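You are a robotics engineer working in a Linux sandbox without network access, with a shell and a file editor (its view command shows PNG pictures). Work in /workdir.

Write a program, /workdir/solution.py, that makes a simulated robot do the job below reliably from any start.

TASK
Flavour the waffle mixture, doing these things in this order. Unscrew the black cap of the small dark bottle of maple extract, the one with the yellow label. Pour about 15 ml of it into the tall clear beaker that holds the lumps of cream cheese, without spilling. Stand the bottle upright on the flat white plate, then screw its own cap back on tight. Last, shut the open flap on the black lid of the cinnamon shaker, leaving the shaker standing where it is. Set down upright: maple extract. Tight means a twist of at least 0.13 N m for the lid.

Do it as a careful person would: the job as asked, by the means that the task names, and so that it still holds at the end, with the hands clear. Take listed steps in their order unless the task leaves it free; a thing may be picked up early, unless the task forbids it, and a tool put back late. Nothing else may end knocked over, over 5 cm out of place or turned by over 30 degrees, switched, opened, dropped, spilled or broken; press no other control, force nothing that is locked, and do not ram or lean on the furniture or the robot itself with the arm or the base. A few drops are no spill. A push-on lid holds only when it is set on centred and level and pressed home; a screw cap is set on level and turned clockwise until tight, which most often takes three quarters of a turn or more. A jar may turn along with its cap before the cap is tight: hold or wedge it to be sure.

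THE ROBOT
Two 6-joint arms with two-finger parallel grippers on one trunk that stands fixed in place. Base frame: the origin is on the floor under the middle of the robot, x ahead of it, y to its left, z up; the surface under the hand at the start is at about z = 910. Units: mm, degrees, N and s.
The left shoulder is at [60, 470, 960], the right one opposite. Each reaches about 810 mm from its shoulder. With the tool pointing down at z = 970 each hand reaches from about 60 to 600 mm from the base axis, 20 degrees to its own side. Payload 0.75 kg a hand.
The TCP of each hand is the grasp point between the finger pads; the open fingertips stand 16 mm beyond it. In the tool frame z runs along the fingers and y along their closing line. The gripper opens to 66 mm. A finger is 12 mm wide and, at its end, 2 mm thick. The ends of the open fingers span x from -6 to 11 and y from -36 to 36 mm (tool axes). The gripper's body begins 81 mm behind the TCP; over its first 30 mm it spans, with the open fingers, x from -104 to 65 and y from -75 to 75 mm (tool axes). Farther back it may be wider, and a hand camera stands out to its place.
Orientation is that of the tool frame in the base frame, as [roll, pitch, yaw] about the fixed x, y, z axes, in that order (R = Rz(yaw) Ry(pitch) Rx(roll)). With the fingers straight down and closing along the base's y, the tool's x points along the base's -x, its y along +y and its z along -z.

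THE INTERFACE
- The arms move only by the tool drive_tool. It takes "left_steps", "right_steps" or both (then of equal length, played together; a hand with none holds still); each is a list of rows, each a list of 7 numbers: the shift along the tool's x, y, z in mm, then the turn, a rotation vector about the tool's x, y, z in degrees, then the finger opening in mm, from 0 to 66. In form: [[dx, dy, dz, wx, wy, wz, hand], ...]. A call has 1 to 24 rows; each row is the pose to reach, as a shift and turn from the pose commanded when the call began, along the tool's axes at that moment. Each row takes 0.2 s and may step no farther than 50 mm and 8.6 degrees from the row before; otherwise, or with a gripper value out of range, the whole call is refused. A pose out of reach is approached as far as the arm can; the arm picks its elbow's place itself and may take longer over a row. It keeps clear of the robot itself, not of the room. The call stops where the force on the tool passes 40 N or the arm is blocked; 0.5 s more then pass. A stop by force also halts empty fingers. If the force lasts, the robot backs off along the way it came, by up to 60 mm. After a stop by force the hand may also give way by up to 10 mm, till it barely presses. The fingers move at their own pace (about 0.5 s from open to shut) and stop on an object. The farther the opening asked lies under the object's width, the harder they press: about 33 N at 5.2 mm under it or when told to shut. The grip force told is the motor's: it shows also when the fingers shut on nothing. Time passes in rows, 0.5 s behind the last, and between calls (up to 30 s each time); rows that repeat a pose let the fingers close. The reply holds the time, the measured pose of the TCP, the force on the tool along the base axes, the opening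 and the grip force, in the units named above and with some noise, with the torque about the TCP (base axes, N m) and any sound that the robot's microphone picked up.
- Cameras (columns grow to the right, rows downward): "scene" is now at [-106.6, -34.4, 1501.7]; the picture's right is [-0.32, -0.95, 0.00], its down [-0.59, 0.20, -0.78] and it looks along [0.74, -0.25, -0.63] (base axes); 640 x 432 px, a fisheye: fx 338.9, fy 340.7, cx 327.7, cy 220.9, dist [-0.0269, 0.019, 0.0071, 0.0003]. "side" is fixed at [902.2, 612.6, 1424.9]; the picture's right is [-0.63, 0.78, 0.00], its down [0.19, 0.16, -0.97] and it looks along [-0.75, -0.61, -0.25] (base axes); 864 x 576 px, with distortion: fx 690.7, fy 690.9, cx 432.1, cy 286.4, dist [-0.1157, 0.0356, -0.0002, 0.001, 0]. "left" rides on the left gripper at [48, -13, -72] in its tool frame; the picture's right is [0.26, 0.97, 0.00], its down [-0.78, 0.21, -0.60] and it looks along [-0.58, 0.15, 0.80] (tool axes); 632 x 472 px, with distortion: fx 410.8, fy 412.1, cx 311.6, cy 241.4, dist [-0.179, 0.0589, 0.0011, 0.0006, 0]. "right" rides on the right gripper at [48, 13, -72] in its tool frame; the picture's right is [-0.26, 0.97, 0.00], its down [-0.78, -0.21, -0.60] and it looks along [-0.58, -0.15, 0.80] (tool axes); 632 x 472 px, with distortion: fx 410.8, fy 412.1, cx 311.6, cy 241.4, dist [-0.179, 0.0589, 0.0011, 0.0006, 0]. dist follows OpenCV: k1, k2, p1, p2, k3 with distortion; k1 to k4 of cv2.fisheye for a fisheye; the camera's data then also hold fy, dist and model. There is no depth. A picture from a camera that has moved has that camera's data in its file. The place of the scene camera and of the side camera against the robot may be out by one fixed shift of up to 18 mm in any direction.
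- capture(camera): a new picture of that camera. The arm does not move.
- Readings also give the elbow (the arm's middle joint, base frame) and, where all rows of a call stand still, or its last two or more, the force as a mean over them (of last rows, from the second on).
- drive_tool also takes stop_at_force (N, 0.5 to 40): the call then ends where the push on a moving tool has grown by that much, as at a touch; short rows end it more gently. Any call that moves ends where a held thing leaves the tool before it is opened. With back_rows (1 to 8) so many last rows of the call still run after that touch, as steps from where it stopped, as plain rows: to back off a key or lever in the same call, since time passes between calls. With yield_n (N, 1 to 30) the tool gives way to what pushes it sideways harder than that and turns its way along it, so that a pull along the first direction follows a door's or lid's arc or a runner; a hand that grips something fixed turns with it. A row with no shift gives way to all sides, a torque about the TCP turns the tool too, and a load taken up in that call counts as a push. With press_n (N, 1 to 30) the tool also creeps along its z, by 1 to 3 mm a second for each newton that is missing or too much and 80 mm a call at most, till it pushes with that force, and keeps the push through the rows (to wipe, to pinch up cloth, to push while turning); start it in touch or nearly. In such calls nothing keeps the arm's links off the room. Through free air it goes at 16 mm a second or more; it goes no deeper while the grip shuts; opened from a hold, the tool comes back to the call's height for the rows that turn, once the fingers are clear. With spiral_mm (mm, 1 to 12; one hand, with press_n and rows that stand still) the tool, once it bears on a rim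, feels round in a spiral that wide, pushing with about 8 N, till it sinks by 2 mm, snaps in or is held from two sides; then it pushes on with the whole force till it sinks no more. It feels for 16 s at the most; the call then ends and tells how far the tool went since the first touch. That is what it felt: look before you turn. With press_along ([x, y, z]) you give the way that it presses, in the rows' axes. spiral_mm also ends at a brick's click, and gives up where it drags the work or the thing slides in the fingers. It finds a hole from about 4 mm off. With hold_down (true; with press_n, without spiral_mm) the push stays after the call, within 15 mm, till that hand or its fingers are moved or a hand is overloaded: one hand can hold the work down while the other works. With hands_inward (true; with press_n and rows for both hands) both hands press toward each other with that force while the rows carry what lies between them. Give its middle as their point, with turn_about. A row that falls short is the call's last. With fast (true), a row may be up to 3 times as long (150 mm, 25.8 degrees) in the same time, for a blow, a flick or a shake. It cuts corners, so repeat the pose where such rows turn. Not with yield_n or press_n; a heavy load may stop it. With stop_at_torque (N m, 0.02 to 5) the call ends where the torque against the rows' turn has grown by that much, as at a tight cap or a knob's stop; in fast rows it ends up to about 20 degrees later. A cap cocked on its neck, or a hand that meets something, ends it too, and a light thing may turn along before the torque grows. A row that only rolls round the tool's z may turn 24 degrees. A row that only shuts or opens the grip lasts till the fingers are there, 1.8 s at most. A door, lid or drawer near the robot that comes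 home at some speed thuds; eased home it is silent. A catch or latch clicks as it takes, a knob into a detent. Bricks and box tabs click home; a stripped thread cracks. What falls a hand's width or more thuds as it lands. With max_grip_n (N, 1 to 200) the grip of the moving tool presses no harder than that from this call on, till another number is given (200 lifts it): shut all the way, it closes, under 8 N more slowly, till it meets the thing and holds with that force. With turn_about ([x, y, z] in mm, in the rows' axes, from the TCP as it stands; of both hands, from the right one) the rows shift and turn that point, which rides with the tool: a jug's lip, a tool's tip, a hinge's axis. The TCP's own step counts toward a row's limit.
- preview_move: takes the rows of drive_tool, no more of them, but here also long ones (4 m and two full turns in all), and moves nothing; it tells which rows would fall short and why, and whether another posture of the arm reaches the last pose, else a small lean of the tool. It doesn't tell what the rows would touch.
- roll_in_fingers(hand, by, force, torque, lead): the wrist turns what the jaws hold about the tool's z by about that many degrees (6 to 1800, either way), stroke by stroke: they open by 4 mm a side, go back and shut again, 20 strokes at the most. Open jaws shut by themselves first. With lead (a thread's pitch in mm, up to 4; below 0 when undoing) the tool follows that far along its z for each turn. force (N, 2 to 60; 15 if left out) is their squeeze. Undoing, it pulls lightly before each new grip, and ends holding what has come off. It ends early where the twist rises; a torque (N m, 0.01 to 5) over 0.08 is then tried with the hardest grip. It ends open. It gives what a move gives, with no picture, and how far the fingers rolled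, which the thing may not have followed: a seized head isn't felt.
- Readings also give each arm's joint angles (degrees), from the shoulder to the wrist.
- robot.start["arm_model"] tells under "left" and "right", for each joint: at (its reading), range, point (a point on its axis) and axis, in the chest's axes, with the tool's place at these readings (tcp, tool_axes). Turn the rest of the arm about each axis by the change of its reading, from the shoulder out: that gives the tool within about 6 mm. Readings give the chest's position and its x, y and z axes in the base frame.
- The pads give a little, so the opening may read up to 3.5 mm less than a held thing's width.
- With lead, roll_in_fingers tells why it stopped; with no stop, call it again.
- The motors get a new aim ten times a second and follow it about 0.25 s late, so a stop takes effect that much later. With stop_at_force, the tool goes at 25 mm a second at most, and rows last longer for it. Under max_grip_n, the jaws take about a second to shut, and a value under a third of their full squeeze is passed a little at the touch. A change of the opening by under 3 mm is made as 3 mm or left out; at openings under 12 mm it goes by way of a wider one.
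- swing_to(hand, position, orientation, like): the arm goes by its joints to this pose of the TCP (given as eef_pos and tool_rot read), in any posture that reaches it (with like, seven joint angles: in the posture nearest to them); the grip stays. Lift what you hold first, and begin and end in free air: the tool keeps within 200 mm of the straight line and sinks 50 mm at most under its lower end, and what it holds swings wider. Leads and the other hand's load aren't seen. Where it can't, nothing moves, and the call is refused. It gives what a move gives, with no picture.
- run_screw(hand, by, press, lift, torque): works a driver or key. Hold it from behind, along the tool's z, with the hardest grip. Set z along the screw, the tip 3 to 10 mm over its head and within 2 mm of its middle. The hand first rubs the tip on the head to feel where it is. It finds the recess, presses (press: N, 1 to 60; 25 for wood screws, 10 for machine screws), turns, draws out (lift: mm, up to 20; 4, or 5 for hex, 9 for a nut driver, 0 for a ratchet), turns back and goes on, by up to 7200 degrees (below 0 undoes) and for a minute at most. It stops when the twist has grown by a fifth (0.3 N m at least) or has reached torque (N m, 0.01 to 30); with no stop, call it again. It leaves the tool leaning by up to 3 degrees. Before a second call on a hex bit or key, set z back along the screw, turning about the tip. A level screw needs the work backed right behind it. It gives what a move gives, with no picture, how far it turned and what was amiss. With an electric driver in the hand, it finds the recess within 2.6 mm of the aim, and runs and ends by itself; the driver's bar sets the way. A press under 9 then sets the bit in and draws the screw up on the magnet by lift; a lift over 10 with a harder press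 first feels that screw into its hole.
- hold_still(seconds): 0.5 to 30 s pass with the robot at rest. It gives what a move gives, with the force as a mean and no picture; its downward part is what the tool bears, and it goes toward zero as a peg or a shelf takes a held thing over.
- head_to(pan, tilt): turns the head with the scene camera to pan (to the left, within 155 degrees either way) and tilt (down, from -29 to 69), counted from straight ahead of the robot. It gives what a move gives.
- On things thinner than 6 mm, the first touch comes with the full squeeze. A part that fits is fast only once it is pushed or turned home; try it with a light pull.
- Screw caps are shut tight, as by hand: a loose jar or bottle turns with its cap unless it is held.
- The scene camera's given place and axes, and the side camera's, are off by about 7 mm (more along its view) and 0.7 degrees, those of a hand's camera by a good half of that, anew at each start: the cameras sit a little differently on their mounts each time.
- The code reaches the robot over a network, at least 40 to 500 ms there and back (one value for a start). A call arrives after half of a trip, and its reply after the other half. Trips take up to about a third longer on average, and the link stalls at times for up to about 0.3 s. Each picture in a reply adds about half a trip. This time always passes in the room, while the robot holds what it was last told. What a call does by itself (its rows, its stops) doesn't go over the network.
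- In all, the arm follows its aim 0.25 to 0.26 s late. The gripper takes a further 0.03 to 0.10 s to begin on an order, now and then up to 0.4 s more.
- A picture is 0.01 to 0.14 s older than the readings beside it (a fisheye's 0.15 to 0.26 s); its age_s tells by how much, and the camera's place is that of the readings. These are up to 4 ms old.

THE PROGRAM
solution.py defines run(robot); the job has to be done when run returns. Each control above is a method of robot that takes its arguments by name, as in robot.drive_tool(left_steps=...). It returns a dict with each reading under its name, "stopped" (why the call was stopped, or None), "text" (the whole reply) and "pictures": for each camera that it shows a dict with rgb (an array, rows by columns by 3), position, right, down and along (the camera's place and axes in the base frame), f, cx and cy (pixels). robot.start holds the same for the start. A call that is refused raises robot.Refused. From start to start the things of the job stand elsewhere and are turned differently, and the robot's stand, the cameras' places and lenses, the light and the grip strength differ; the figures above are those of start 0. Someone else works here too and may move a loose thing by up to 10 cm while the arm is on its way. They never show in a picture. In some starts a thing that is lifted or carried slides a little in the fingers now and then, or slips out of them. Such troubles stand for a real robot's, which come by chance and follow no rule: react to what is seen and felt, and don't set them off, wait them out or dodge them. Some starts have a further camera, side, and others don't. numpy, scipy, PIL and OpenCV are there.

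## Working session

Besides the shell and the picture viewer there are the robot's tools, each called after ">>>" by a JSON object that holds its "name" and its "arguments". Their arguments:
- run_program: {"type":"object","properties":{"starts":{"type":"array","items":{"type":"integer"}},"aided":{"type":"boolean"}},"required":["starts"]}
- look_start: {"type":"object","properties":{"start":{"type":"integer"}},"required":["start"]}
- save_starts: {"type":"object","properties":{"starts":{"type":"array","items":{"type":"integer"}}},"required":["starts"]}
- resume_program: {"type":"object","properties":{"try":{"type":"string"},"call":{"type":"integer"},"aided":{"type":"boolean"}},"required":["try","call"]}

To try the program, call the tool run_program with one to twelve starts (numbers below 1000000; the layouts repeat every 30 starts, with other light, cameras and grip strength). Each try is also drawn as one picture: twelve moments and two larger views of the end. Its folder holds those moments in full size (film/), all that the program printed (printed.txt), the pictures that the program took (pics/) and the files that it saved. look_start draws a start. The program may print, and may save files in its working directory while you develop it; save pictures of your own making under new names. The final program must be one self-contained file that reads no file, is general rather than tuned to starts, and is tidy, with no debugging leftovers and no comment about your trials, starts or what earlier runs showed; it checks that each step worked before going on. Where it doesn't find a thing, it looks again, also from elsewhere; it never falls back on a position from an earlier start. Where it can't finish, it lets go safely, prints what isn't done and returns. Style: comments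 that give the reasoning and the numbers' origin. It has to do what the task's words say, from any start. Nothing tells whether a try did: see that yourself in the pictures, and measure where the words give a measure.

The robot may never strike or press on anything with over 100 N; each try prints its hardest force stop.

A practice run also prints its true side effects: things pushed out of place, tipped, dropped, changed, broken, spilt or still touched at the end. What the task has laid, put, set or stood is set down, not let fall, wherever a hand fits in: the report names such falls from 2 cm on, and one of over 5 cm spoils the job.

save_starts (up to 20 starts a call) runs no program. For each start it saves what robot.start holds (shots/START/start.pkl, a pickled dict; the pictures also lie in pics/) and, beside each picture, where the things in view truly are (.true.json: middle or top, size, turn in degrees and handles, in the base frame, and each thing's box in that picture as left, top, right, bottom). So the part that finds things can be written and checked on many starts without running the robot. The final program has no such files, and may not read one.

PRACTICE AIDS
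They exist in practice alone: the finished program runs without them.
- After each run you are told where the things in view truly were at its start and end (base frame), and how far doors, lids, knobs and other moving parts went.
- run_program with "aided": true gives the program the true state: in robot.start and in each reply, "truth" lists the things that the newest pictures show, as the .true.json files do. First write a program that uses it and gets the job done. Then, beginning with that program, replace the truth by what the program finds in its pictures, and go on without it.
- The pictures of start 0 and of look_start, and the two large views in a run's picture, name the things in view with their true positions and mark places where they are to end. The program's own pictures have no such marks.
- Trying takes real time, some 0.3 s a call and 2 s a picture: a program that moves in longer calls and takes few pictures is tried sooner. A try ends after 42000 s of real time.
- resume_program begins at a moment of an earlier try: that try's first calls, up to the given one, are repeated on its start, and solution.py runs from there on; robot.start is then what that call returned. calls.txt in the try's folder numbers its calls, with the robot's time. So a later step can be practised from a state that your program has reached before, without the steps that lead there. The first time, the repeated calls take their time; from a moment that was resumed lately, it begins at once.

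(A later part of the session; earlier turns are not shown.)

```bash
cd /workdir; cat src/d_job.py
```

```text
# --------------------------------------------------------------------------------------- job

# Each thing with the least score that it has in the scene camera's pictures.
THINGS = {"bottle": (CAPPED, 0.42), "beaker": (DISTANT_BEAKER, 0.35), "plate": (PLATE, 0.45),
          "shaker": (SHAKER, 0.45)}
MOVED = 130.0  # someone may move a thing by 100 mm; the rest is for the cameras' errors
HEAD = (-8.0, 47.0)  # pan and tilt that take in all that the arms can reach
CAP_WIDTH = 23.0
# The right TCP over the bottle's foot: to hold the cap as deep as the shoulder lets the fingertips
# go, and to carry the bottle by its body, where it can slide by 25 mm and still be held.
TOP_GRIP, CARRY_GRIP = 90.0, 45.0
# Pressed down and turned, the fingers creep along the cap by 4 mm. From here they don't reach the
# shoulder, where they would turn the bottle itself and a loose cap would feel tight.
SCREW_GRIP = 98.0
BODY_GRIP = 22.0  # the same for the left hand, whose body then stays under the right one's
FALLEN_GRIP = 52.0  # across a bottle that lies on its side; this leaves room for the left fingers
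# The bottle's foot where the hands meet: between the shoulders and short of the counter, where
# nothing can be in the way.
STATION = np.array([110.0, -40.0, 995.0])
CARRY = 1000.0  # the height at which its foot clears what lies on the counter
# What lies about on the counter, as one vast cylinder: its side is the nearest that the edge comes.
CLUTTER = (9200.0, 0.0, 9000.0, COUNTER + 55)
WOUND, UNWOUND = 165.0, -165.0  # the right wrist's roll at either end of a stroke
CROSSED = 90.0  # and the roll, either way, at which the hands' fingers pass between each other
WRIST_DOWN, WRIST_UP = np.array([0, 0, 0, 0, 45, 0]), np.array([0, 0, 0, 0, -45, 0])
# The left TCP from the rim's middle while it pours. The mouth, 69 mm from the TCP, is then 15 mm
# short of the middle, as the stream curves onward, and the bottle stays 12 mm over the rim.
POUR_SIDE, POUR_HEIGHT, HOVER = 84.0, 42.0, 75.0
CAP_GRIP = 19.0  # TCP over the counter to pick the cap up, which leaves 3 mm under the fingertips
PRESS = 32.0  # as hard as the stop at 40 N allows, with the joints' friction in the reading
FINGERTIP = np.array([1.0, 0.0, 16.0])
READY_ROLL = 35.0  # with the hand's pitch a tilt of 45 degrees; a full bottle runs from about 65


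def capped_at(foot):
    """The standing bottle as an obstacle."""
    return [(*foot[:2], BOTTLE_RADIUS, foot[2] + CAPPED_HEIGHT)]


class Job:
    def __init__(self, robot):
        self.link = Link(robot)
        self.left, self.right = Arm(self.link, "left"), Arm(self.link, "right")
        self.home = {arm: arm.order for arm in (self.left, self.right)}
        self.seen = {}  # where the scene camera last saw each thing's foot
        self.bias = np.zeros(3)  # from there to where the right hand finds it
        self.spot = None  # a bare place on the counter
        self.hanging = self.held = None  # the load of the right and of the left hand, in its tool's axes
        self.cap = self.stood = None  # where the cap and the open bottle were set down
        self.cap_error = 0.0  # by how much the camera misjudges the cap's depth in the fingers
        self.station = None  # both arms' joints as the cap came off

    # ---- finding things

    def place(self, name):
        return self.seen[name] + self.bias

    def sight(self, view, name, sure=False, anywhere=False):
        """Note where a thing shows in a scene picture: near its last place, if it has one. Where a
        hand may be hiding it, only a sure sighting counts."""
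        shape, least = THINGS[name]

        def allowed(feet):
            """Within the arms' reach; this leaves out the white bowl and the bottles by the wall."""
            by_right_hand = np.linalg.norm((feet - self.right.shoulder)[..., :2], axis=-1) < 640
            ahead = np.linalg.norm(feet[..., :2], axis=-1) < 760
            return (feet[..., 0] > 200) & (by_right_hand | (ahead & (name != "plate")))

        region = (self.seen[name], MOVED) if name in self.seen and not anywhere else ([450, -180, COUNTER], 680)
        found = view.find(shape, *region, lean=0.5, rise=0, allowed=allowed)
        if name == "bottle" and found.score < least and not sure:  # before something black, only its label shows
            found, least = view.find(LABELLED, *region, lean=0.5, rise=0, allowed=allowed), 0.66
        if in_sight := found.score > (0.6 if sure else least) and allowed(found.foot):
            self.seen[name] = at_height(found.foot, COUNTER)
        return in_sight

    def survey(self, *needed):
        """Look for all things; for those needed, again with the head turned if they don't show."""
        view = self.link.look("scene")
        missing = [name for name in THINGS if not self.sight(view, name, name not in needed) and name in needed]
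        for pan, tilt in ((20, 5), (-20, -8), (0, 0)) if missing else ():
            self.turn_head(pan, tilt)
            other = self.link.look("scene")
            missing = [name for name in missing if not self.sight(other, name, anywhere=True)]
        if missing:
            raise Trouble(f"cannot find the {missing[0]}")
        return view

    def turn_head(self, pan, tilt):
        self.link.call("head_to", pan=HEAD[0] + pan, tilt=HEAD[1] + tilt)
        self.link.call("hold_still", seconds=0.5)  # its pictures are up to 0.26 s old

    def tall_things(self):
        return [(*self.place("beaker")[:2], BEAKER_RADIUS, COUNTER + BEAKER_HEIGHT),
                (*self.place("shaker")[:2], SHAKER_RADIUS, COUNTER + SHAKER_HEIGHT + FLAP_LENGTH)]

    def travel(self, arm, tcp, axes, near=None, also=(), **how):
        arm.travel(arm.needed(tcp, axes, near), [CLUTTER, *self.tall_things(), *also], **how)

    def go_home(self, arm, also=()):
        arm.travel(self.home[arm], [CLUTTER, *self.tall_things(), *also])

    def bare_spot(self, view):
        """The place in easy reach of the right hand with the most plain, pale counter round it.
        The spot chosen before stays while it has room for the open fingers."""
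        x, y = np.meshgrid(np.arange(150, 700, 4.0), np.arange(-850, -50, 4.0))
        grid = np.stack([x, y, np.full_like(x, COUNTER)], -1)
        light = np.nan_to_num(view.at(view.light, grid - self.bias))
        plain = (light > 0.5) & (cv2.morphologyEx(light, cv2.MORPH_GRADIENT, np.ones((3, 3))) < 0.07)
        room = 4 * cv2.distanceTransform(np.pad(plain, 1).astype(np.uint8), cv2.DIST_L2, 5)[1:-1, 1:-1]
        # The rolling gripper sweeps 128 mm; it has to miss the beaker and a bottle on the plate.
        for name, berth in (("plate", 130), ("beaker", 170), ("shaker", 140)):
            room = np.minimum(room, np.linalg.norm(grid - self.place(name), axis=-1) - berth)
        if self.spot is None or room.flat[np.argmin(np.linalg.norm(grid - self.spot, axis=-1))] < 35:
            reach = np.linalg.norm((grid - self.right.shoulder)[..., :2], axis=-1)
            remote = np.abs(reach - 380) + 0.3 * np.linalg.norm(grid - self.place("plate"), axis=-1)
            worth = np.where((reach > 320) & (reach < 485), np.minimum(room, 80) - 0.05 * remote, 0)
            if worth.max() < 20:
                raise Trouble("no bare place on the counter")
            self.spot = grid.reshape(-1, 3)[np.argmax(worth)]
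        return self.spot

    # ---- the bottle in the right hand

    def down(self, point, roll=0.0):
        return aim(self.right.azimuth(point), 90, roll)

    def grasp_poses(self, foot, way):
        """For a way (pitch, swerve, roll, grip): the tool's axes, and two places to look from, on
        the camera's side, the grasp, and the lift, which draws in from the end of the reach. The
        middle of the pads, 8 mm beyond the TCP, meets the same height at any pitch."""
        pitch, swerve, roll, grip = way
        axes, inward = aim(self.right.azimuth(foot) + swerve, pitch, roll), flat(self.right.shoulder - foot)
        grasp = foot + UP * (grip - 8) - 8 * axes[:, 2]
        lifted = grasp + UP * (CARRY - COUNTER) + unit(inward) * np.clip(norm(inward) - 470, 0, 30)
        return axes, [grasp + axes @ [30, 0, -95], grasp + axes @ [10, 0, -45], grasp, lifted]

    def choose_grasp(self, foot, before):
        """Straight down and by the body if it can be; else pitched, turned or by the cap, as little
        as reach and room ask. Each drawback counts as so many mm of room."""
        arm, options = self.right, []
        # Set down any flatter than this, the body grip would straighten the wrist.
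        ways = [(pitch, swerve, 0, grip) for grip, flattest in ((CARRY_GRIP, 50), (TOP_GRIP, 40))
                for pitch in (75, 62, flattest) for swerve in range(-60, 61, 15)]
        for way in [(90, 0, roll, grip) for grip in (CARRY_GRIP, TOP_GRIP) for roll in range(-135, 136, 45)] + ways:
            pitch, swerve, roll, grip = way
            worth = 4 * (way == before) - (90 - pitch) / 5 - abs(swerve) / 15 - abs(roll) / 45 - 15 * (grip == TOP_GRIP)
            if options and worth + 35 < max(options)[0]:
                continue
            axes, places = self.grasp_poses(foot, way)
            postures = [arm.posture(tcp, axes, self.home[arm]) for tcp in places]
            if all(joints is not None and joints[2] > 36 and joints[4] > 15 for joints in postures):
                room = arm.clearance(np.array(postures), self.tall_things()).min()
                options.append((worth + min(room, 35), room, way))
        _, room, way = max(options, default=(0, 0, None))
        if room < 5:
            raise Trouble("no room or reach to take the bottle")
        return way

    def see_standing(self, foot, reach, rise):
        found = self.right.look().find(CAPPED, foot, reach, rise=rise)
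        if found.score < 0.15:
            raise Lost("the bottle is not where it was seen")
        return self.right.plumb(found)

    def close_in(self):
        """Bring the open fingers round the bottle, looking before each step. Gives the bottle and
        the way to take it."""
        arm, foot = self.right, self.place("bottle")
        way = self.choose_grasp(foot, None)
        for _ in range(5):
            axes, places = self.grasp_poses(foot, way)
            self.travel(arm, places[0], axes, self.home[arm], capped_at(foot))
            before = self.seen["bottle"], foot, way
            in_sight = self.sight(self.link.look("scene"), "bottle")
            if norm(self.seen["bottle"] - before[0]) > 15:
                foot = self.place("bottle")
                way = self.choose_grasp(foot, way)
                continue
            found = self.see_standing(foot, 50, 20)
            foot = at_height(found.foot, COUNTER)
            if not in_sight and norm(foot - before[1]) > 20:  # it may have been moved behind the hand
                self.go_home(arm, capped_at(foot))
                self.survey("bottle")
            self.bias = foot - self.seen["bottle"]  # the cameras' difference holds for all things
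            way = self.choose_grasp(foot, way)
            if norm(foot - before[1]) < 15 and way == before[2]:
                break
        else:
            raise Lost("the bottle's place keeps changing")
        for step, within in ((1, 3), (2, 1.5), (2, 1.5)):
            axes, places = self.grasp_poses(found.foot, way)
            if norm(places[step] - arm.tcp) < 2.5:
                break
            arm.go(places[step], axes, within, speed=80)
            found = self.see_standing(found.foot, 12, 12)
        if norm(flat(found.foot - self.place("bottle"))) < 20:
            self.bias = flat(found.foot - self.seen["bottle"])
        return found, way

    def see_bottle(self, shape, bottle, standing):
        """The bottle between the open right fingers, within 20 mm of where it is thought to be."""
        for _ in range(2):
            found = self.right.look().find(shape, bottle.foot, 20, bottle.axis, lean=5, rise=18)
            if found.score > 0.2:
                return self.right.plumb(found) if standing else found
        raise Trouble("the bottle is not between the right hand's fingers")

    def centre_on(self, shape, bottle, grip, standing=False):
        """Bring the TCP onto the bottle's axis, so far over its foot, and the tool in line with it."""
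        arm = self.right
        for moves_left in (3, 2, 1, 0):
            bottle = self.see_bottle(shape, bottle, standing)
            seen = arm.in_hand(bottle)
            miss = seen.point(grip)
            if not moves_left or (norm(miss[:2]) < 1.7 and abs(miss[2]) < 2.5 and norm(seen.axis[:2]) < 0.035):
                return bottle
            arm.descend(bottle.point(grip), between(arm.axes[:, 2], -bottle.axis) @ arm.axes, within=1.2, speed=40)

    def pick_bottle(self):
        """Gives the way that the bottle was taken."""
        arm = self.right
        self.seen.pop("bottle", None)  # the hand itself may have moved it
        self.survey("bottle")
        found, way = self.close_in()
        axes, (_, _, grasp, lifted) = self.grasp_poses(found.foot, way)
        width = CAP_WIDTH if way[3] == TOP_GRIP else 2 * BOTTLE_RADIUS
        arm.set_fingers(0)
        arm.check_hold(width)
        self.hang(found)
        arm.go(arm.tcp + 20 * UP + 5 * unit(flat(found.foot - self.place("beaker"))), axes, within=10, speed=50)
        arm.go(lifted, axes, within=10, speed=80)
        if arm.holds(width) and self.look_at_load() < 6:
            return way
        if arm.gap > CAP_WIDTH / 2:  # it hangs too low to be carried, so it goes back
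            arm.go(grasp + 65 * UP, axes, speed=80)
            arm.lower(80)
        raise Lost("the bottle has slid in the fingers")

    def look_at_load(self):
        """Notes how the bottle hangs in the right hand now, and tells how far it has slid."""
        believed = self.right.in_room(self.hanging)
        seen = self.right.look().find(LABELLED, believed.point(-10), 10, believed.axis, lean=4, rise=20)
        if seen.score < 0.3:
            return 0.0
        self.hang(seen)
        return (believed.foot - seen.foot) @ believed.axis

    def start_over(self):
        """Open the right hand and take it out of the scene camera's way."""
        arm = self.right
        arm.set_fingers(OPEN)
        floor = STATION[2] if norm(flat(arm.tcp - STATION)) < 60 else COUNTER
        if (low := floor + CAPPED_HEIGHT + 40 - arm.tcp[2]) > 0:
            self.withdraw(np.clip(low, 45, 90))
        self.go_home(arm)

    def hang(self, bottle):
        self.hanging = self.right.in_hand(bottle)
        self.right.load = [(*self.hanging.point(height), 24) for height in (18, 48)]

    def hang_cap(self, below):
        self.hanging, self.right.load = Found(below * UP, -UP, 1.0), [(0, 0, 8, 14)]

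    def set_down(self, spot, look_again):
        """Stand what the right hand holds on a spot, which look_again() tells anew from above it."""
        arm = self.right

        def pose(height):
            axes = self.down(spot) @ between(self.hanging.axis, -UP)
            return spot + UP * height - axes @ self.hanging.foot, axes

        for _ in range(4):
            height = next((h for h in range(90, 40, -10) if arm.posture(*pose(h)) is not None), 40)
            self.travel(arm, *pose(height), speed=120)
            spot, before = look_again(), spot
            if norm(spot - before) < 30:
                break
        else:
            raise Trouble("the place to set down on keeps changing")
        # The hand is truly up to 12 mm lower than it reads, and the load may have slid down.
        arm.go(*pose(28), speed=80)
        if not arm.lower(48):
            raise Trouble("found no ground to set down on")
        stood = arm.in_room(self.hanging).foot
        arm.set_fingers(OPEN)
        return stood

    def set_aside(self):
        return self.set_down(self.spot, lambda: self.bare_spot(self.survey()))

    def withdraw(self, distance):
        self.right.go(self.right.tcp - distance * self.right.axes[:, 2], self.right.axes, within=10, speed=80)

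    def see_fallen(self, near):
        """The bottle on its side, or None. From afar a standing one looks half like it."""
        view = self.link.look("scene")
        lying = view.find_lying(CAPPED, at_height(near, COUNTER + BOTTLE_RADIUS), 300)
        standing = view.find(CAPPED, at_height(lying.foot, COUNTER), 100, lean=0.5, rise=0)
        if lying.score < max(standing.score, THINGS["bottle"][1]):
            return None
        sight = lying.point(CAPPED.middle) - view.eye  # surer than the distance
        middle = view.eye + sight * (COUNTER + BOTTLE_RADIUS - view.eye[2]) / sight[2] + self.bias
        return Found(middle - CAPPED.middle * lying.axis, lying.axis, lying.score)

    def fetch_fallen(self, bottle):
        """Take it from above, across its body. Turned level, the hand then holds it upright."""
        arm = self.right

        def pose(height):
            grip = bottle.point(FALLEN_GRIP)
            roll = (arm.azimuth(grip) - bearing(bottle.axis) + 180) % 360 - 180
            return grip + height * UP, self.down(grip, np.clip(roll, UNWOUND, WOUND))

        if arm.clearance(arm.needed(*pose(0)), self.tall_things()).min() < 0:
            raise Trouble("no room to take the fallen bottle")
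        self.travel(arm, *pose(85))
        for height, reach in ((50, 50), (4, 12)):  # at 4 the fingertips are 8 mm over the counter
            bottle = arm.look().find_lying(CAPPED, bottle.point(CAPPED.middle), reach)
            if bottle.score < 0.3:
                raise Lost("the bottle does not lie where it was seen")
            axes = pose(height)[1] if height > 4 else arm.axes
            arm.descend(pose(height)[0], axes, within=2, speed=60)
        arm.set_fingers(0)
        arm.check_hold(2 * BOTTLE_RADIUS)
        self.hang(arm.in_room(Found(np.array([FALLEN_GRIP, 0, 4]), np.array([-1.0, 0, 0]), 1.0)))
        arm.go(arm.tcp + 70 * UP, axes, within=10, speed=80)
        self.reach_in(arm, STATION + FALLEN_GRIP * UP, aim(arm.azimuth(STATION), 0))
        arm.check_hold(2 * BOTTLE_RADIUS)

    def fetch_bottle(self):
        """The left hand can take a standing bottle only if the right one holds its body from
        straight above. A bottle that allows no such grip is first moved to a better place."""
        self.turn_head(0, 0)
        self.bare_spot(self.survey(*THINGS))
        fallen = None
        for _ in range(10):
            try:
                if fallen:
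                    return self.fetch_fallen(fallen)
                pitch, _, _, grip = self.pick_bottle()
                if pitch == 90 and grip == CARRY_GRIP:
                    self.travel(self.right, STATION + CARRY_GRIP * UP, self.down(STATION, CROSSED), speed=120)
                    return self.look_at_load()
                self.set_aside()
                self.withdraw(95)
            except Lost:
                lost_at = self.right.tcp
                self.start_over()
                fallen = self.see_fallen(lost_at)
        raise Trouble("cannot get hold of the bottle")

    # ---- two hands at the station

    def reach_in(self, arm, tcp, axes):
        """The wrist bends up for a level hand so near the shoulder. The arm turns first, folded."""
        ready = arm.needed(tcp, axes, WRIST_UP)
        arm.travel(np.r_[ready[0], self.home[arm][1:]], [CLUTTER, *self.tall_things()])
        arm.swing(ready)

    def release(self, arm):
        """A level hand lets go, and leaves the way it came."""
        arm.set_fingers(OPEN)
        arm.go(arm.tcp - 100 * arm.axes[:, 2], arm.axes, within=10, speed=80)
        arm.swing(np.r_[arm.joints[0], self.home[arm][1:]])
        self.go_home(arm)

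    def hand_to_left(self):
        left, right = self.left, self.right
        bottle = right.in_room(self.hanging)
        axes = aim(left.azimuth(STATION), 0)
        self.reach_in(left, bottle.point(BODY_GRIP) - 100 * axes[:, 2], axes)
        for back, reach in ((50, 50), (0, 12), (0, 8)):
            bottle = left.look().find(LABELLED, bottle.foot, reach, bottle.axis, lean=4, rise=reach)
            if bottle.score < 0.2:
                raise Trouble("the left hand cannot see the bottle")
            level = between(UP, bottle.axis) @ axes
            left.go(bottle.point(BODY_GRIP) - back * level[:, 2], level, within=4 if back else 2, speed=80)
        left.set_fingers(0)
        if not left.holds(2 * BOTTLE_RADIUS):
            raise Trouble("the left hand has missed the bottle")
        self.held = Found(np.array([BODY_GRIP, 0, 0]), np.array([-1.0, 0, 0]), 1.0)
        left.load = [(-height, 0, 0, 22) for height in (-4, 23, 50)]

    def unscrew(self):
        left, right = self.left, self.right
        bottle = right.in_room(self.hanging)
        self.station = {left: left.joints,
                        right: right.needed(bottle.point(TOP_GRIP), self.down(STATION, UNWOUND), WRIST_DOWN)}
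        if right.joints[4] < 0:  # it has brought a fallen bottle
            self.release(right)
            self.travel(right, bottle.point(TOP_GRIP + 65), self.down(STATION, CROSSED), also=capped_at(bottle.foot))
        right.set_fingers(OPEN)
        right.go(bottle.point(TOP_GRIP + 8), right.axes, speed=80)
        right.roll_to(WOUND)
        self.centre_on(CAPPED, bottle, TOP_GRIP)  # a grip off the roll's axis would wrench the bottle
        right.set_fingers(0)
        for _ in range(4):
            right.shift(2 * UP, UNWOUND - right.order[5], turn=50)
            self.station = {arm: arm.joints for arm in (left, right)}
            # A cap that is off lets the hands part; one still on its thread takes the bottle along.
            apart, order = right.tcp[2] - left.tcp[2], right.order
            right.go(right.tcp + 22 * UP, right.axes, within=30, speed=30)
            if right.tcp[2] - left.tcp[2] > apart + 13 and right.holds(CAP_WIDTH):
                self.hang_cap(16)
                return left.check_hold(2 * BOTTLE_RADIUS)
            right.drive(order, speed=30)
            right.set_fingers(CAP_WIDTH + 15)
            right.roll_to(WOUND)
            right.set_fingers(0)
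        raise Trouble("the cap does not come off")

    def park_cap(self):
        self.right.go(self.right.tcp + 30 * UP, self.right.axes, within=10)
        self.cap = at_height(self.set_aside(), COUNTER)
        self.withdraw(90)

    def open_bottle(self):
        self.fetch_bottle()
        self.hand_to_left()
        self.unscrew()
        self.park_cap()
```

```bash
cd /workdir; cat src/e_pour.py src/f_cap.py src/g_flap.py src/h_run.py
```

```text
    # ---- pouring

    def pour_pose(self, rim, height):
        """The left hand beside a rim, where rolling it tips the bottle's mouth over the opening."""
        left = self.left
        azimuth = left.azimuth(rim + POUR_SIDE * heading(left.azimuth(rim) + 90))
        beside = rim + POUR_SIDE * heading(azimuth + 90) - 6 * heading(azimuth)
        for pitch in (30, 25, 20):  # steeper keeps the gripper's body higher; flatter reaches farther
            joints = left.posture(beside + UP * HOVER + 30 * heading(azimuth), aim(azimuth, pitch), WRIST_DOWN)
            if joints is not None and joints[2] > 45:
                break
        return beside + UP * height, aim(azimuth, pitch)

    def line_up(self):
        """Bring the bottle over the rim. Each arm is up to 20 mm wrong about its own place, so the
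        right hand's camera measures from bottle to beaker in one picture. Gives that camera's close
        view of the beaker's floor with the beaker, or None if the beaker is not where it was."""
        left, right = self.left, self.right
        self.survey("beaker")
        left.go(left.tcp + 110 * UP, left.axes, within=10, speed=100)
        foot = self.place("beaker")
        tcp, axes = self.pour_pose(foot + UP * BEAKER_HEIGHT, HOVER)
        self.travel(left, tcp, axes, WRIST_DOWN, speed=120)
        axes = axes @ matrix(UP * READY_ROLL)
        left.go(tcp, axes, within=10)
        self.survey()
        if norm(self.place("beaker") - foot) > 20:
            return None
        azimuth = right.azimuth(foot)
        # The camera sits to one side, so this much aside it has the beaker between the fingers.
        aside = 1.6 * right.eye[1] * heading(azimuth + 90)
        self.travel(right, at_height(foot - 200 * heading(azimuth) + aside, 1075), aim(azimuth, 48), self.home[right])
        for reach in (50, 15, 15, 15, 15, 15, 15):
            view, believed = right.look(), left.in_room(self.held)
            beaker = view.find(BEAKER, foot, reach, lean=2, rise=20)
            bottle = view.find(UNCAPPED, believed.foot, 50, believed.axis, lean=5, rise=35)
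            if beaker.score < 0.4 or bottle.score < 0.35:
                return None
            foot = beaker.foot
            miss = self.pour_pose(beaker.point(BEAKER_HEIGHT), POUR_HEIGHT)[0] - bottle.point(BODY_GRIP)
            if norm(flat(miss)) < 6 and abs(miss[2]) < 4:
                break
            left.go(left.tcp + (flat(miss) if norm(flat(miss)) > 15 else miss), axes, within=2.5, speed=60)
        else:
            return None
        right.go(at_height(foot - 155 * heading(azimuth) + aside, COUNTER + 65), aim(azimuth, 52), within=8)
        self.link.call("hold_still", seconds=1)  # later pictures are compared with this one
        view = right.look()
        beaker = view.find(BEAKER, foot, 15, lean=2, rise=15)
        return (view, beaker) if beaker.score > 0.4 and norm(flat(beaker.foot - foot)) < 12 else None

    def tilt(self):
        return math.degrees(math.acos(self.left.in_room(self.held).axis[2]))

    def tip(self, degrees):
        if not self.left.drive(self.left.order + self.left.rolled(degrees), turn=20, rest=2):
            raise Trouble("the left hand was stopped while it poured")

    def dose(self, view, beaker):
        """Tip the bottle bit by bit while the extract gathers under the cheese. How full the bottle
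        is only decides when it begins to run. 15 ml stand 4 mm deep, too little to read against the
        cheese; but the pool closes over the floor, 66 mm wide, at about 13 ml, and a step gives 2."""
        wall = np.array([ring(34, height, range(-65, 66)) for height in np.arange(10, 34, 0.25)])
        wall = beaker.foot + wall @ view.frame(beaker.foot, beaker.axis)
        empty = view.at(view.light, wall)
        in_sight = np.isfinite(empty).all(0)
        if in_sight.mean() < 0.5:
            raise Trouble("cannot see the beaker's floor")

        def dark_band():
            """All along the front wall, how many mm have turned dark."""
            now = self.right.look()
            return 0.25 * (now.at(now.light, wall) < 0.55 * empty).sum(0)[in_sight]

        self.tip(20)
        while (band := dark_band()).mean() < 0.3:
            if self.tilt() > 110:
                raise Trouble("nothing has reached the beaker")
            self.tip(3)
        onset = self.tilt()
        # The floor closes 6 to 9 degrees after the first drops; 12 would be 20 ml at the least.
        while np.percentile(band, 10) < 3 and self.tilt() < onset + 11:
            self.tip(2 if self.tilt() < onset + 3 and band.mean() < 2 else 1.2)
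            band = dark_band()
        self.tip(1.5)
        return dark_band

    def back_to_station(self):
        """There the left hand hides nothing from the scene camera."""
        left = self.left
        self.go_home(self.right)
        tcp, axes = left.forward(self.station[left])[:2]
        if norm(tcp - left.tcp) > 20:
            self.travel(left, tcp + 110 * UP, axes, WRIST_UP, speed=120)
            left.go(tcp, axes, speed=80)
        left.check_hold(2 * BOTTLE_RADIUS)

    def pour(self):
        left = self.left
        for _ in range(4):
            if sight := self.line_up():
                break
            left.go(at_height(left.tcp, COUNTER + BEAKER_HEIGHT + HOVER), left.axes, within=10, speed=60)
            self.back_to_station()
        else:
            raise Trouble("cannot line the bottle up with the beaker")
        ready = left.order
        try:
            dark_band = self.dose(*sight)
            self.link.call("hold_still", seconds=0.5)
        finally:
            left.drive(ready)
            left.go(left.tcp + UP * (HOVER - POUR_HEIGHT), left.axes @ matrix(UP * -READY_ROLL), within=10, speed=60)
        if np.percentile(dark_band(), 25) < 3:
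            raise Trouble("too little has reached the beaker")

    # ---- back to the right hand and onto the plate

    def hand_back(self):
        """Both arms return to the postures in which the cap came off, where the right hand has the
        neck between its open fingers and sees what is left to correct."""
        right = self.right
        self.back_to_station()
        neck, down = right.forward(self.station[right])[:2]
        bottle = Found(neck - (TOP_GRIP + 4) * UP, UP, 1.0)  # an unscrewed cap stands 4 mm higher
        self.travel(right, neck + 65 * UP, down, self.station[right], [(*neck[:2], 40, neck[2])])
        right.go(neck + 10 * UP, down, speed=60)
        for _ in range(3):
            bottle = self.centre_on(UNCAPPED, bottle, BOTTLE_HEIGHT + 6)
            right.roll_to(-CROSSED)
            right.go(bottle.point(CARRY_GRIP), right.axes, within=2, speed=50)
            right.set_fingers(0)
            if right.holds(2 * BOTTLE_RADIUS):
                self.hang(bottle)
                self.release(self.left)
                return self.look_at_load()
            right.set_fingers(OPEN)
            self.withdraw(BOTTLE_HEIGHT + 12 - CARRY_GRIP)
            right.roll_to(UNWOUND)
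        raise Trouble("the right hand cannot take the bottle back")

    def plate_spot(self, foot):
        """The plate's middle; if that is at the end of the hand's reach, a nearer part of its floor."""
        inward = flat(self.right.shoulder - foot)
        return at_height(foot + unit(inward) * np.clip(norm(inward) - 490, 0, 25), COUNTER + PLATE_FLOOR)

    def look_at_plate(self):
        self.survey("plate")
        foot = self.place("plate")
        if norm(flat(foot - self.right.tcp)) < 60:
            rim = self.right.look().find(PLATE_RIM, foot, 30, lean=1, rise=10)
            foot = rim.foot if rim.score > 0.35 else foot
        return self.plate_spot(foot)

    def stand_on_plate(self):
        self.hand_back()
        stood = self.set_down(self.plate_spot(self.place("plate")), self.look_at_plate)
        # With empty fingers the whole bottle shows: its height, and by its lean the wrist's own.
        self.right.go(stood + UP * (BOTTLE_HEIGHT + 12), self.right.axes, speed=80)
        self.right.roll_to(UNWOUND)
        self.stood = self.centre_on(UNCAPPED, Found(stood, UP, 1.0), BOTTLE_HEIGHT + 6, standing=True).foot
        self.withdraw(45)

    # ---- the cap goes back on

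    def seek(self, name, shape, near, height, roll, **doubt):
        """Find a thing from above with the right hand's camera, all round if it has been moved."""
        arm = self.right
        for reach, turn in ((25, roll), (130, 0), (130, 120), (130, -120)):
            axes = self.down(near, turn)
            rise = next((h for h in range(60, 0, -10) if reach > 25
                         and arm.posture(near + UP * (height + h), axes) is not None), 0)
            self.travel(arm, near + UP * (height + rise), axes, also=capped_at(self.stood), speed=120)
            found = arm.look().find(shape, near, reach, **doubt)
            if found.score > 0.2:
                return found
        raise Trouble(f"cannot find the {name} again")

    def cap_depth(self):
        """How far the held cap's rim seems to be beyond the TCP. The line of sight to its top is
        surer than the distance, so it is cut with the tool's axis."""
        arm = self.right
        cap = arm.in_room(self.hanging)
        cap = arm.in_hand(arm.look().find(CAP_TOP, cap.foot - 4 * UP, 3, cap.axis, lean=2, rise=10))
        if cap.score < 0.3:
            return self.hanging.foot[2] + self.cap_error
        sight = cap.point(CAP_HEIGHT) - arm.eye
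        return arm.eye[2] - sight[2] * (arm.eye[:2] @ sight[:2]) / (sight[:2] @ sight[:2]) + CAP_HEIGHT

    def pick_cap(self):
        """Two grips, a quarter turn apart, slide the cap onto the axis that the wrist rolls about."""
        arm = self.right
        for _ in range(4):
            cap = self.seek("cap", CAP, self.cap, 90, 0, lean=2, rise=12)
            self.cap = at_height(cap.foot, self.cap[2])
            if norm(flat(cap.foot - arm.tcp)) > 25:
                continue
            axes = self.down(cap.foot)
            arm.go(cap.foot + 45 * UP, axes, within=2, speed=80)
            cap = arm.look().find(CAP, cap.foot, 10, lean=1, rise=6)
            if cap.score < 0.3:
                continue
            arm.descend(cap.foot + UP * CAP_GRIP, axes, within=1.5, speed=40)
            arm.set_fingers(0)
            if arm.holds(CAP_WIDTH):
                arm.set_fingers(CAP_WIDTH + 10)
                arm.roll_to(arm.order[5] - 90)
                arm.set_fingers(0)
            if arm.holds(CAP_WIDTH):
                self.hang_cap(arm.tcp[2] - cap.foot[2])
                self.cap_error = self.cap_depth() - self.hanging.foot[2]
                arm.go(arm.tcp + 20 * UP, arm.axes, within=10, speed=50)
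                arm.go(arm.tcp + 50 * UP, arm.axes, within=10, speed=80)
                return arm.check_hold(CAP_WIDTH)
            arm.set_fingers(OPEN)
        raise Trouble("cannot pick the cap up")

    def find_mouth(self):
        """With the cap hovering over it, and the wrist rolled as it will be to set the cap on, since
        the hand sags toward its heavy side. The cap hides the neck, so the bottle's height and lean
        are taken as known. Also notes whether the cap has slid in the fingers."""
        arm, height = self.right, BOTTLE_HEIGHT + CAP_HEIGHT + 25
        for _ in range(5):
            bottle = self.seek("bottle", UNCAPPED, self.stood, height, UNWOUND, lean=0.1, rise=0.2)
            self.stood = at_height(bottle.foot, self.stood[2])
            if norm(flat(bottle.foot - arm.tcp)) < 6:
                break
        arm.check_hold(CAP_WIDTH)
        self.hang_cap(max(self.cap_depth() - self.cap_error, self.hanging.foot[2] - 1))  # it only slides out
        return self.stood + BOTTLE_HEIGHT * UP

    def bottle_came_along(self):
        """Whether the bottle hangs from the lifted cap, which then has gone on unnoticed. Seen from
        above, the label's height is good to about 12 mm."""
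        label = self.right.look().find(LABELLED, self.stood + 30 * UP, 6, lean=2, rise=14)
        return label.score > 0.35 and label.foot[2] > self.stood[2] + 20

    def set_cap_on(self):
        """The cap has little over a millimetre of play. Where it lands on the lip, it is lifted and
        tried beside; it is on when it has sunk over the neck, which it does by 11 mm."""
        arm = self.right
        # A honeycomb of places from the middle outward, and farther along the camera's line of sight.
        # The hand drifts outward by 1.2 mm as it comes down.
        nudges = sorted(([1.9 * (i + j / 2), 1.65 * j, 0] for i in range(-3, 4) for j in range(-2, 3)),
                        key=lambda nudge: math.hypot(0.7 * nudge[0], nudge[1])) - np.array([1.2, 0, 0])
        for count in (7, 15, 15, 15):
            mouth = self.find_mouth()
            axes = self.down(mouth, UNWOUND)
            touches = [mouth[2] + self.hanging.foot[2]]  # the TCP's height at the lip: as seen, then as felt
            for nudge in nudges[:count] @ axes.T:
                lip = np.median(touches[-3:])
                landing = arm.needed(at_height(mouth + nudge, lip), axes)
                arm.go(*arm.on_arc(landing, 16), within=3, speed=40)
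                arm.sink_to(lip + 6)
                over = max(arm.tcp[2] - lip, 4)
                arm.trim(*arm.on_arc(landing, over), 0.6)
                arm.lower(over + 16, by_shoulder=True)
                if arm.tcp[2] < lip - 6:
                    return arm.set_fingers(OPEN)
                touches.append(arm.tcp[2])
            arm.go(*arm.on_arc(landing, 25), within=5, speed=40)
            if self.bottle_came_along():
                arm.lower(45, by_shoulder=True)
                return arm.set_fingers(OPEN)
        raise Trouble("the cap does not go onto the neck")

    def screw_stroke(self, force):
        """Turn clockwise while pressing down, then let go. Tells whether the twist read 0.17 N m or
        more over 160 degrees; with a cap that still runs, it reads 0.08, mostly the wrist's friction."""
        arm = self.right
        resting, twists, tight = arm.order, [], False
        for _ in range(4):
            arm.bear_down(force)
        while arm.order[5] < WOUND - 1 and not tight:
            if arm.bear_down(force, min(40, WOUND - arm.order[5])):
                twists.append(arm.read("wrist_torque")[2])
            tight = len(twists) > 3 and np.mean(twists[-4:]) > 0.17
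        arm.drive(np.r_[resting[:5], arm.joints[5]], speed=40)
        arm.set_fingers(OPEN)
        return tight

    def screw_tight(self):
        """The left hand seldom reaches the plate. Pressed onto it with 30 N, the bottle slips only
        at about 0.2 N m, so a cap that takes it along in two fresh grips running is tight. A light
        stroke first runs the cap down its thread."""
        arm, proofs = self.right, 0
        for force in [12] + 6 * [PRESS]:
            arm.roll_to(UNWOUND)
            self.stood = self.centre_on(CAPPED, Found(self.stood, UP, 1.0), SCREW_GRIP, standing=True).foot
            arm.set_fingers(0)
            arm.check_hold(CAP_WIDTH)  # the bare neck is 17 mm wide
            proofs = proofs + 1 if self.screw_stroke(force) and force == PRESS else 0
            if proofs == 2:
                return
        raise Trouble("the cap does not tighten")

    def cap_bottle(self):
        for _ in range(3):
            try:
                self.pick_cap()
                self.set_cap_on()
                self.screw_tight()
                break
            except Lost:  # it will lie under the place where the hand stopped
                self.cap = at_height(self.right.tcp, COUNTER)
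                self.right.set_fingers(OPEN)
        else:
            raise Trouble("the cap keeps slipping from the fingers")
        self.withdraw(45)
        self.see_bottle(CAPPED, Found(self.stood, UP, 1.0), standing=True)
        self.go_home(self.right, capped_at(self.stood))

    # ---- the shaker

    def look_at_lid(self):
        """The lid's middle, the way to its open half, and the tool's axes. Pitched, and rolled to
        have its camera on top, the hand looks straight down and reaches farthest."""
        arm = self.left
        for _ in range(4):
            self.survey("shaker")
            lid = self.place("shaker") + UP * SHAKER_HEIGHT
            azimuth = arm.azimuth(lid)
            axes = next((axes for axes in (aim(azimuth, pitch, -165) for pitch in (55, 45))
                         if arm.posture(lid + 90 * UP + 50 * heading(azimuth), axes) is not None), aim(azimuth, 35, -165))
            for height, reach in ((90, 60), (55, 15)):
                self.travel(arm, lid + height * UP - axes @ FINGERTIP, axes, self.home[arm])
                view = arm.look()
                found = view.find(LID, lid, reach, lean=2, rise=reach / 3 + 5)
                lid = found.foot
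                if found.score < 0.3:
                    break
            else:
                # The open half is a brown sieve; the rest is black.
                angles = np.arange(0, 360, 10)
                r, g, _ = view.at(view.rgb, lid + np.array([ring(radius, -2, angles) for radius in range(10, 25, 2)])).T
                brown = np.nan_to_num(r - g).mean(1) @ [heading(angle) for angle in angles]
                return lid, unit(brown), axes
            self.go_home(arm)
        raise Trouble("the left hand cannot see the shaker")

    def shut_flap(self):
        """The flap is hinged across the lid's middle. The shut fingers come down behind it, fold it
        over and press near its edge, which is still over the shaker's foot, till it clicks."""
        arm = self.left
        for edge in (19, 22, 16):
            lid, forward, axes = self.look_at_lid()
            arm.set_fingers(0)
            for ahead, height in ((-25, 50), (-25, 24), (edge, 22)):
                arm.go(lid + ahead * forward + UP * height - axes @ FINGERTIP, axes, within=2.5, speed=50)
            self.link.heard.clear()
            arm.lower(32)
            for force in (10, 18, 26, 32, 36, 40, 44):
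                if "click" in self.link.heard or not arm.bear_down(force):
                    break
            arm.go(lid + edge * forward + UP * 60 - axes @ FINGERTIP, axes, within=10, speed=60)
            arm.set_fingers(OPEN)
            if "click" in self.link.heard:
                return self.go_home(arm)
        raise Trouble("the flap does not click shut")

    # ---- giving up

    def let_go(self):
        """Set down on the bare spot whatever is held, and take both hands clear."""
        left, right = self.left, self.right
        if left.joints[4] < 0 and not left.load:
            self.release(left)
        for last_load in (False, True):
            if right.load and right.gap > CAP_WIDTH / 2:
                self.set_aside()
            self.start_over()
            if last_load or not left.load or left.gap < CAP_WIDTH / 2:
                break
            self.hand_back()
        self.go_home(left)


def run(robot):
    job = Job(robot)
    steps = [("unscrew the cap", job.open_bottle), ("pour 15 ml into the beaker", job.pour),
             ("stand the bottle on the plate", job.stand_on_plate), ("screw the cap on tight", job.cap_bottle),
             ("shut the shaker's flap", job.shut_flap)]
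    for number, (name, step) in enumerate(steps):
        try:
            step()
        except (Trouble, robot.Refused) as trouble:
            print(f"Not done: {name}: {trouble}.")
            if step == job.pour:  # the bottle is best put away and shut all the same
                continue
            for name, _ in steps[number + 1:]:
                print(f"Not done: {name}.")
            try:
                job.let_go()
            except (Trouble, robot.Refused) as trouble:
                print(f"The hands stay as they are, rather than drop anything: {trouble}.")
            return
```

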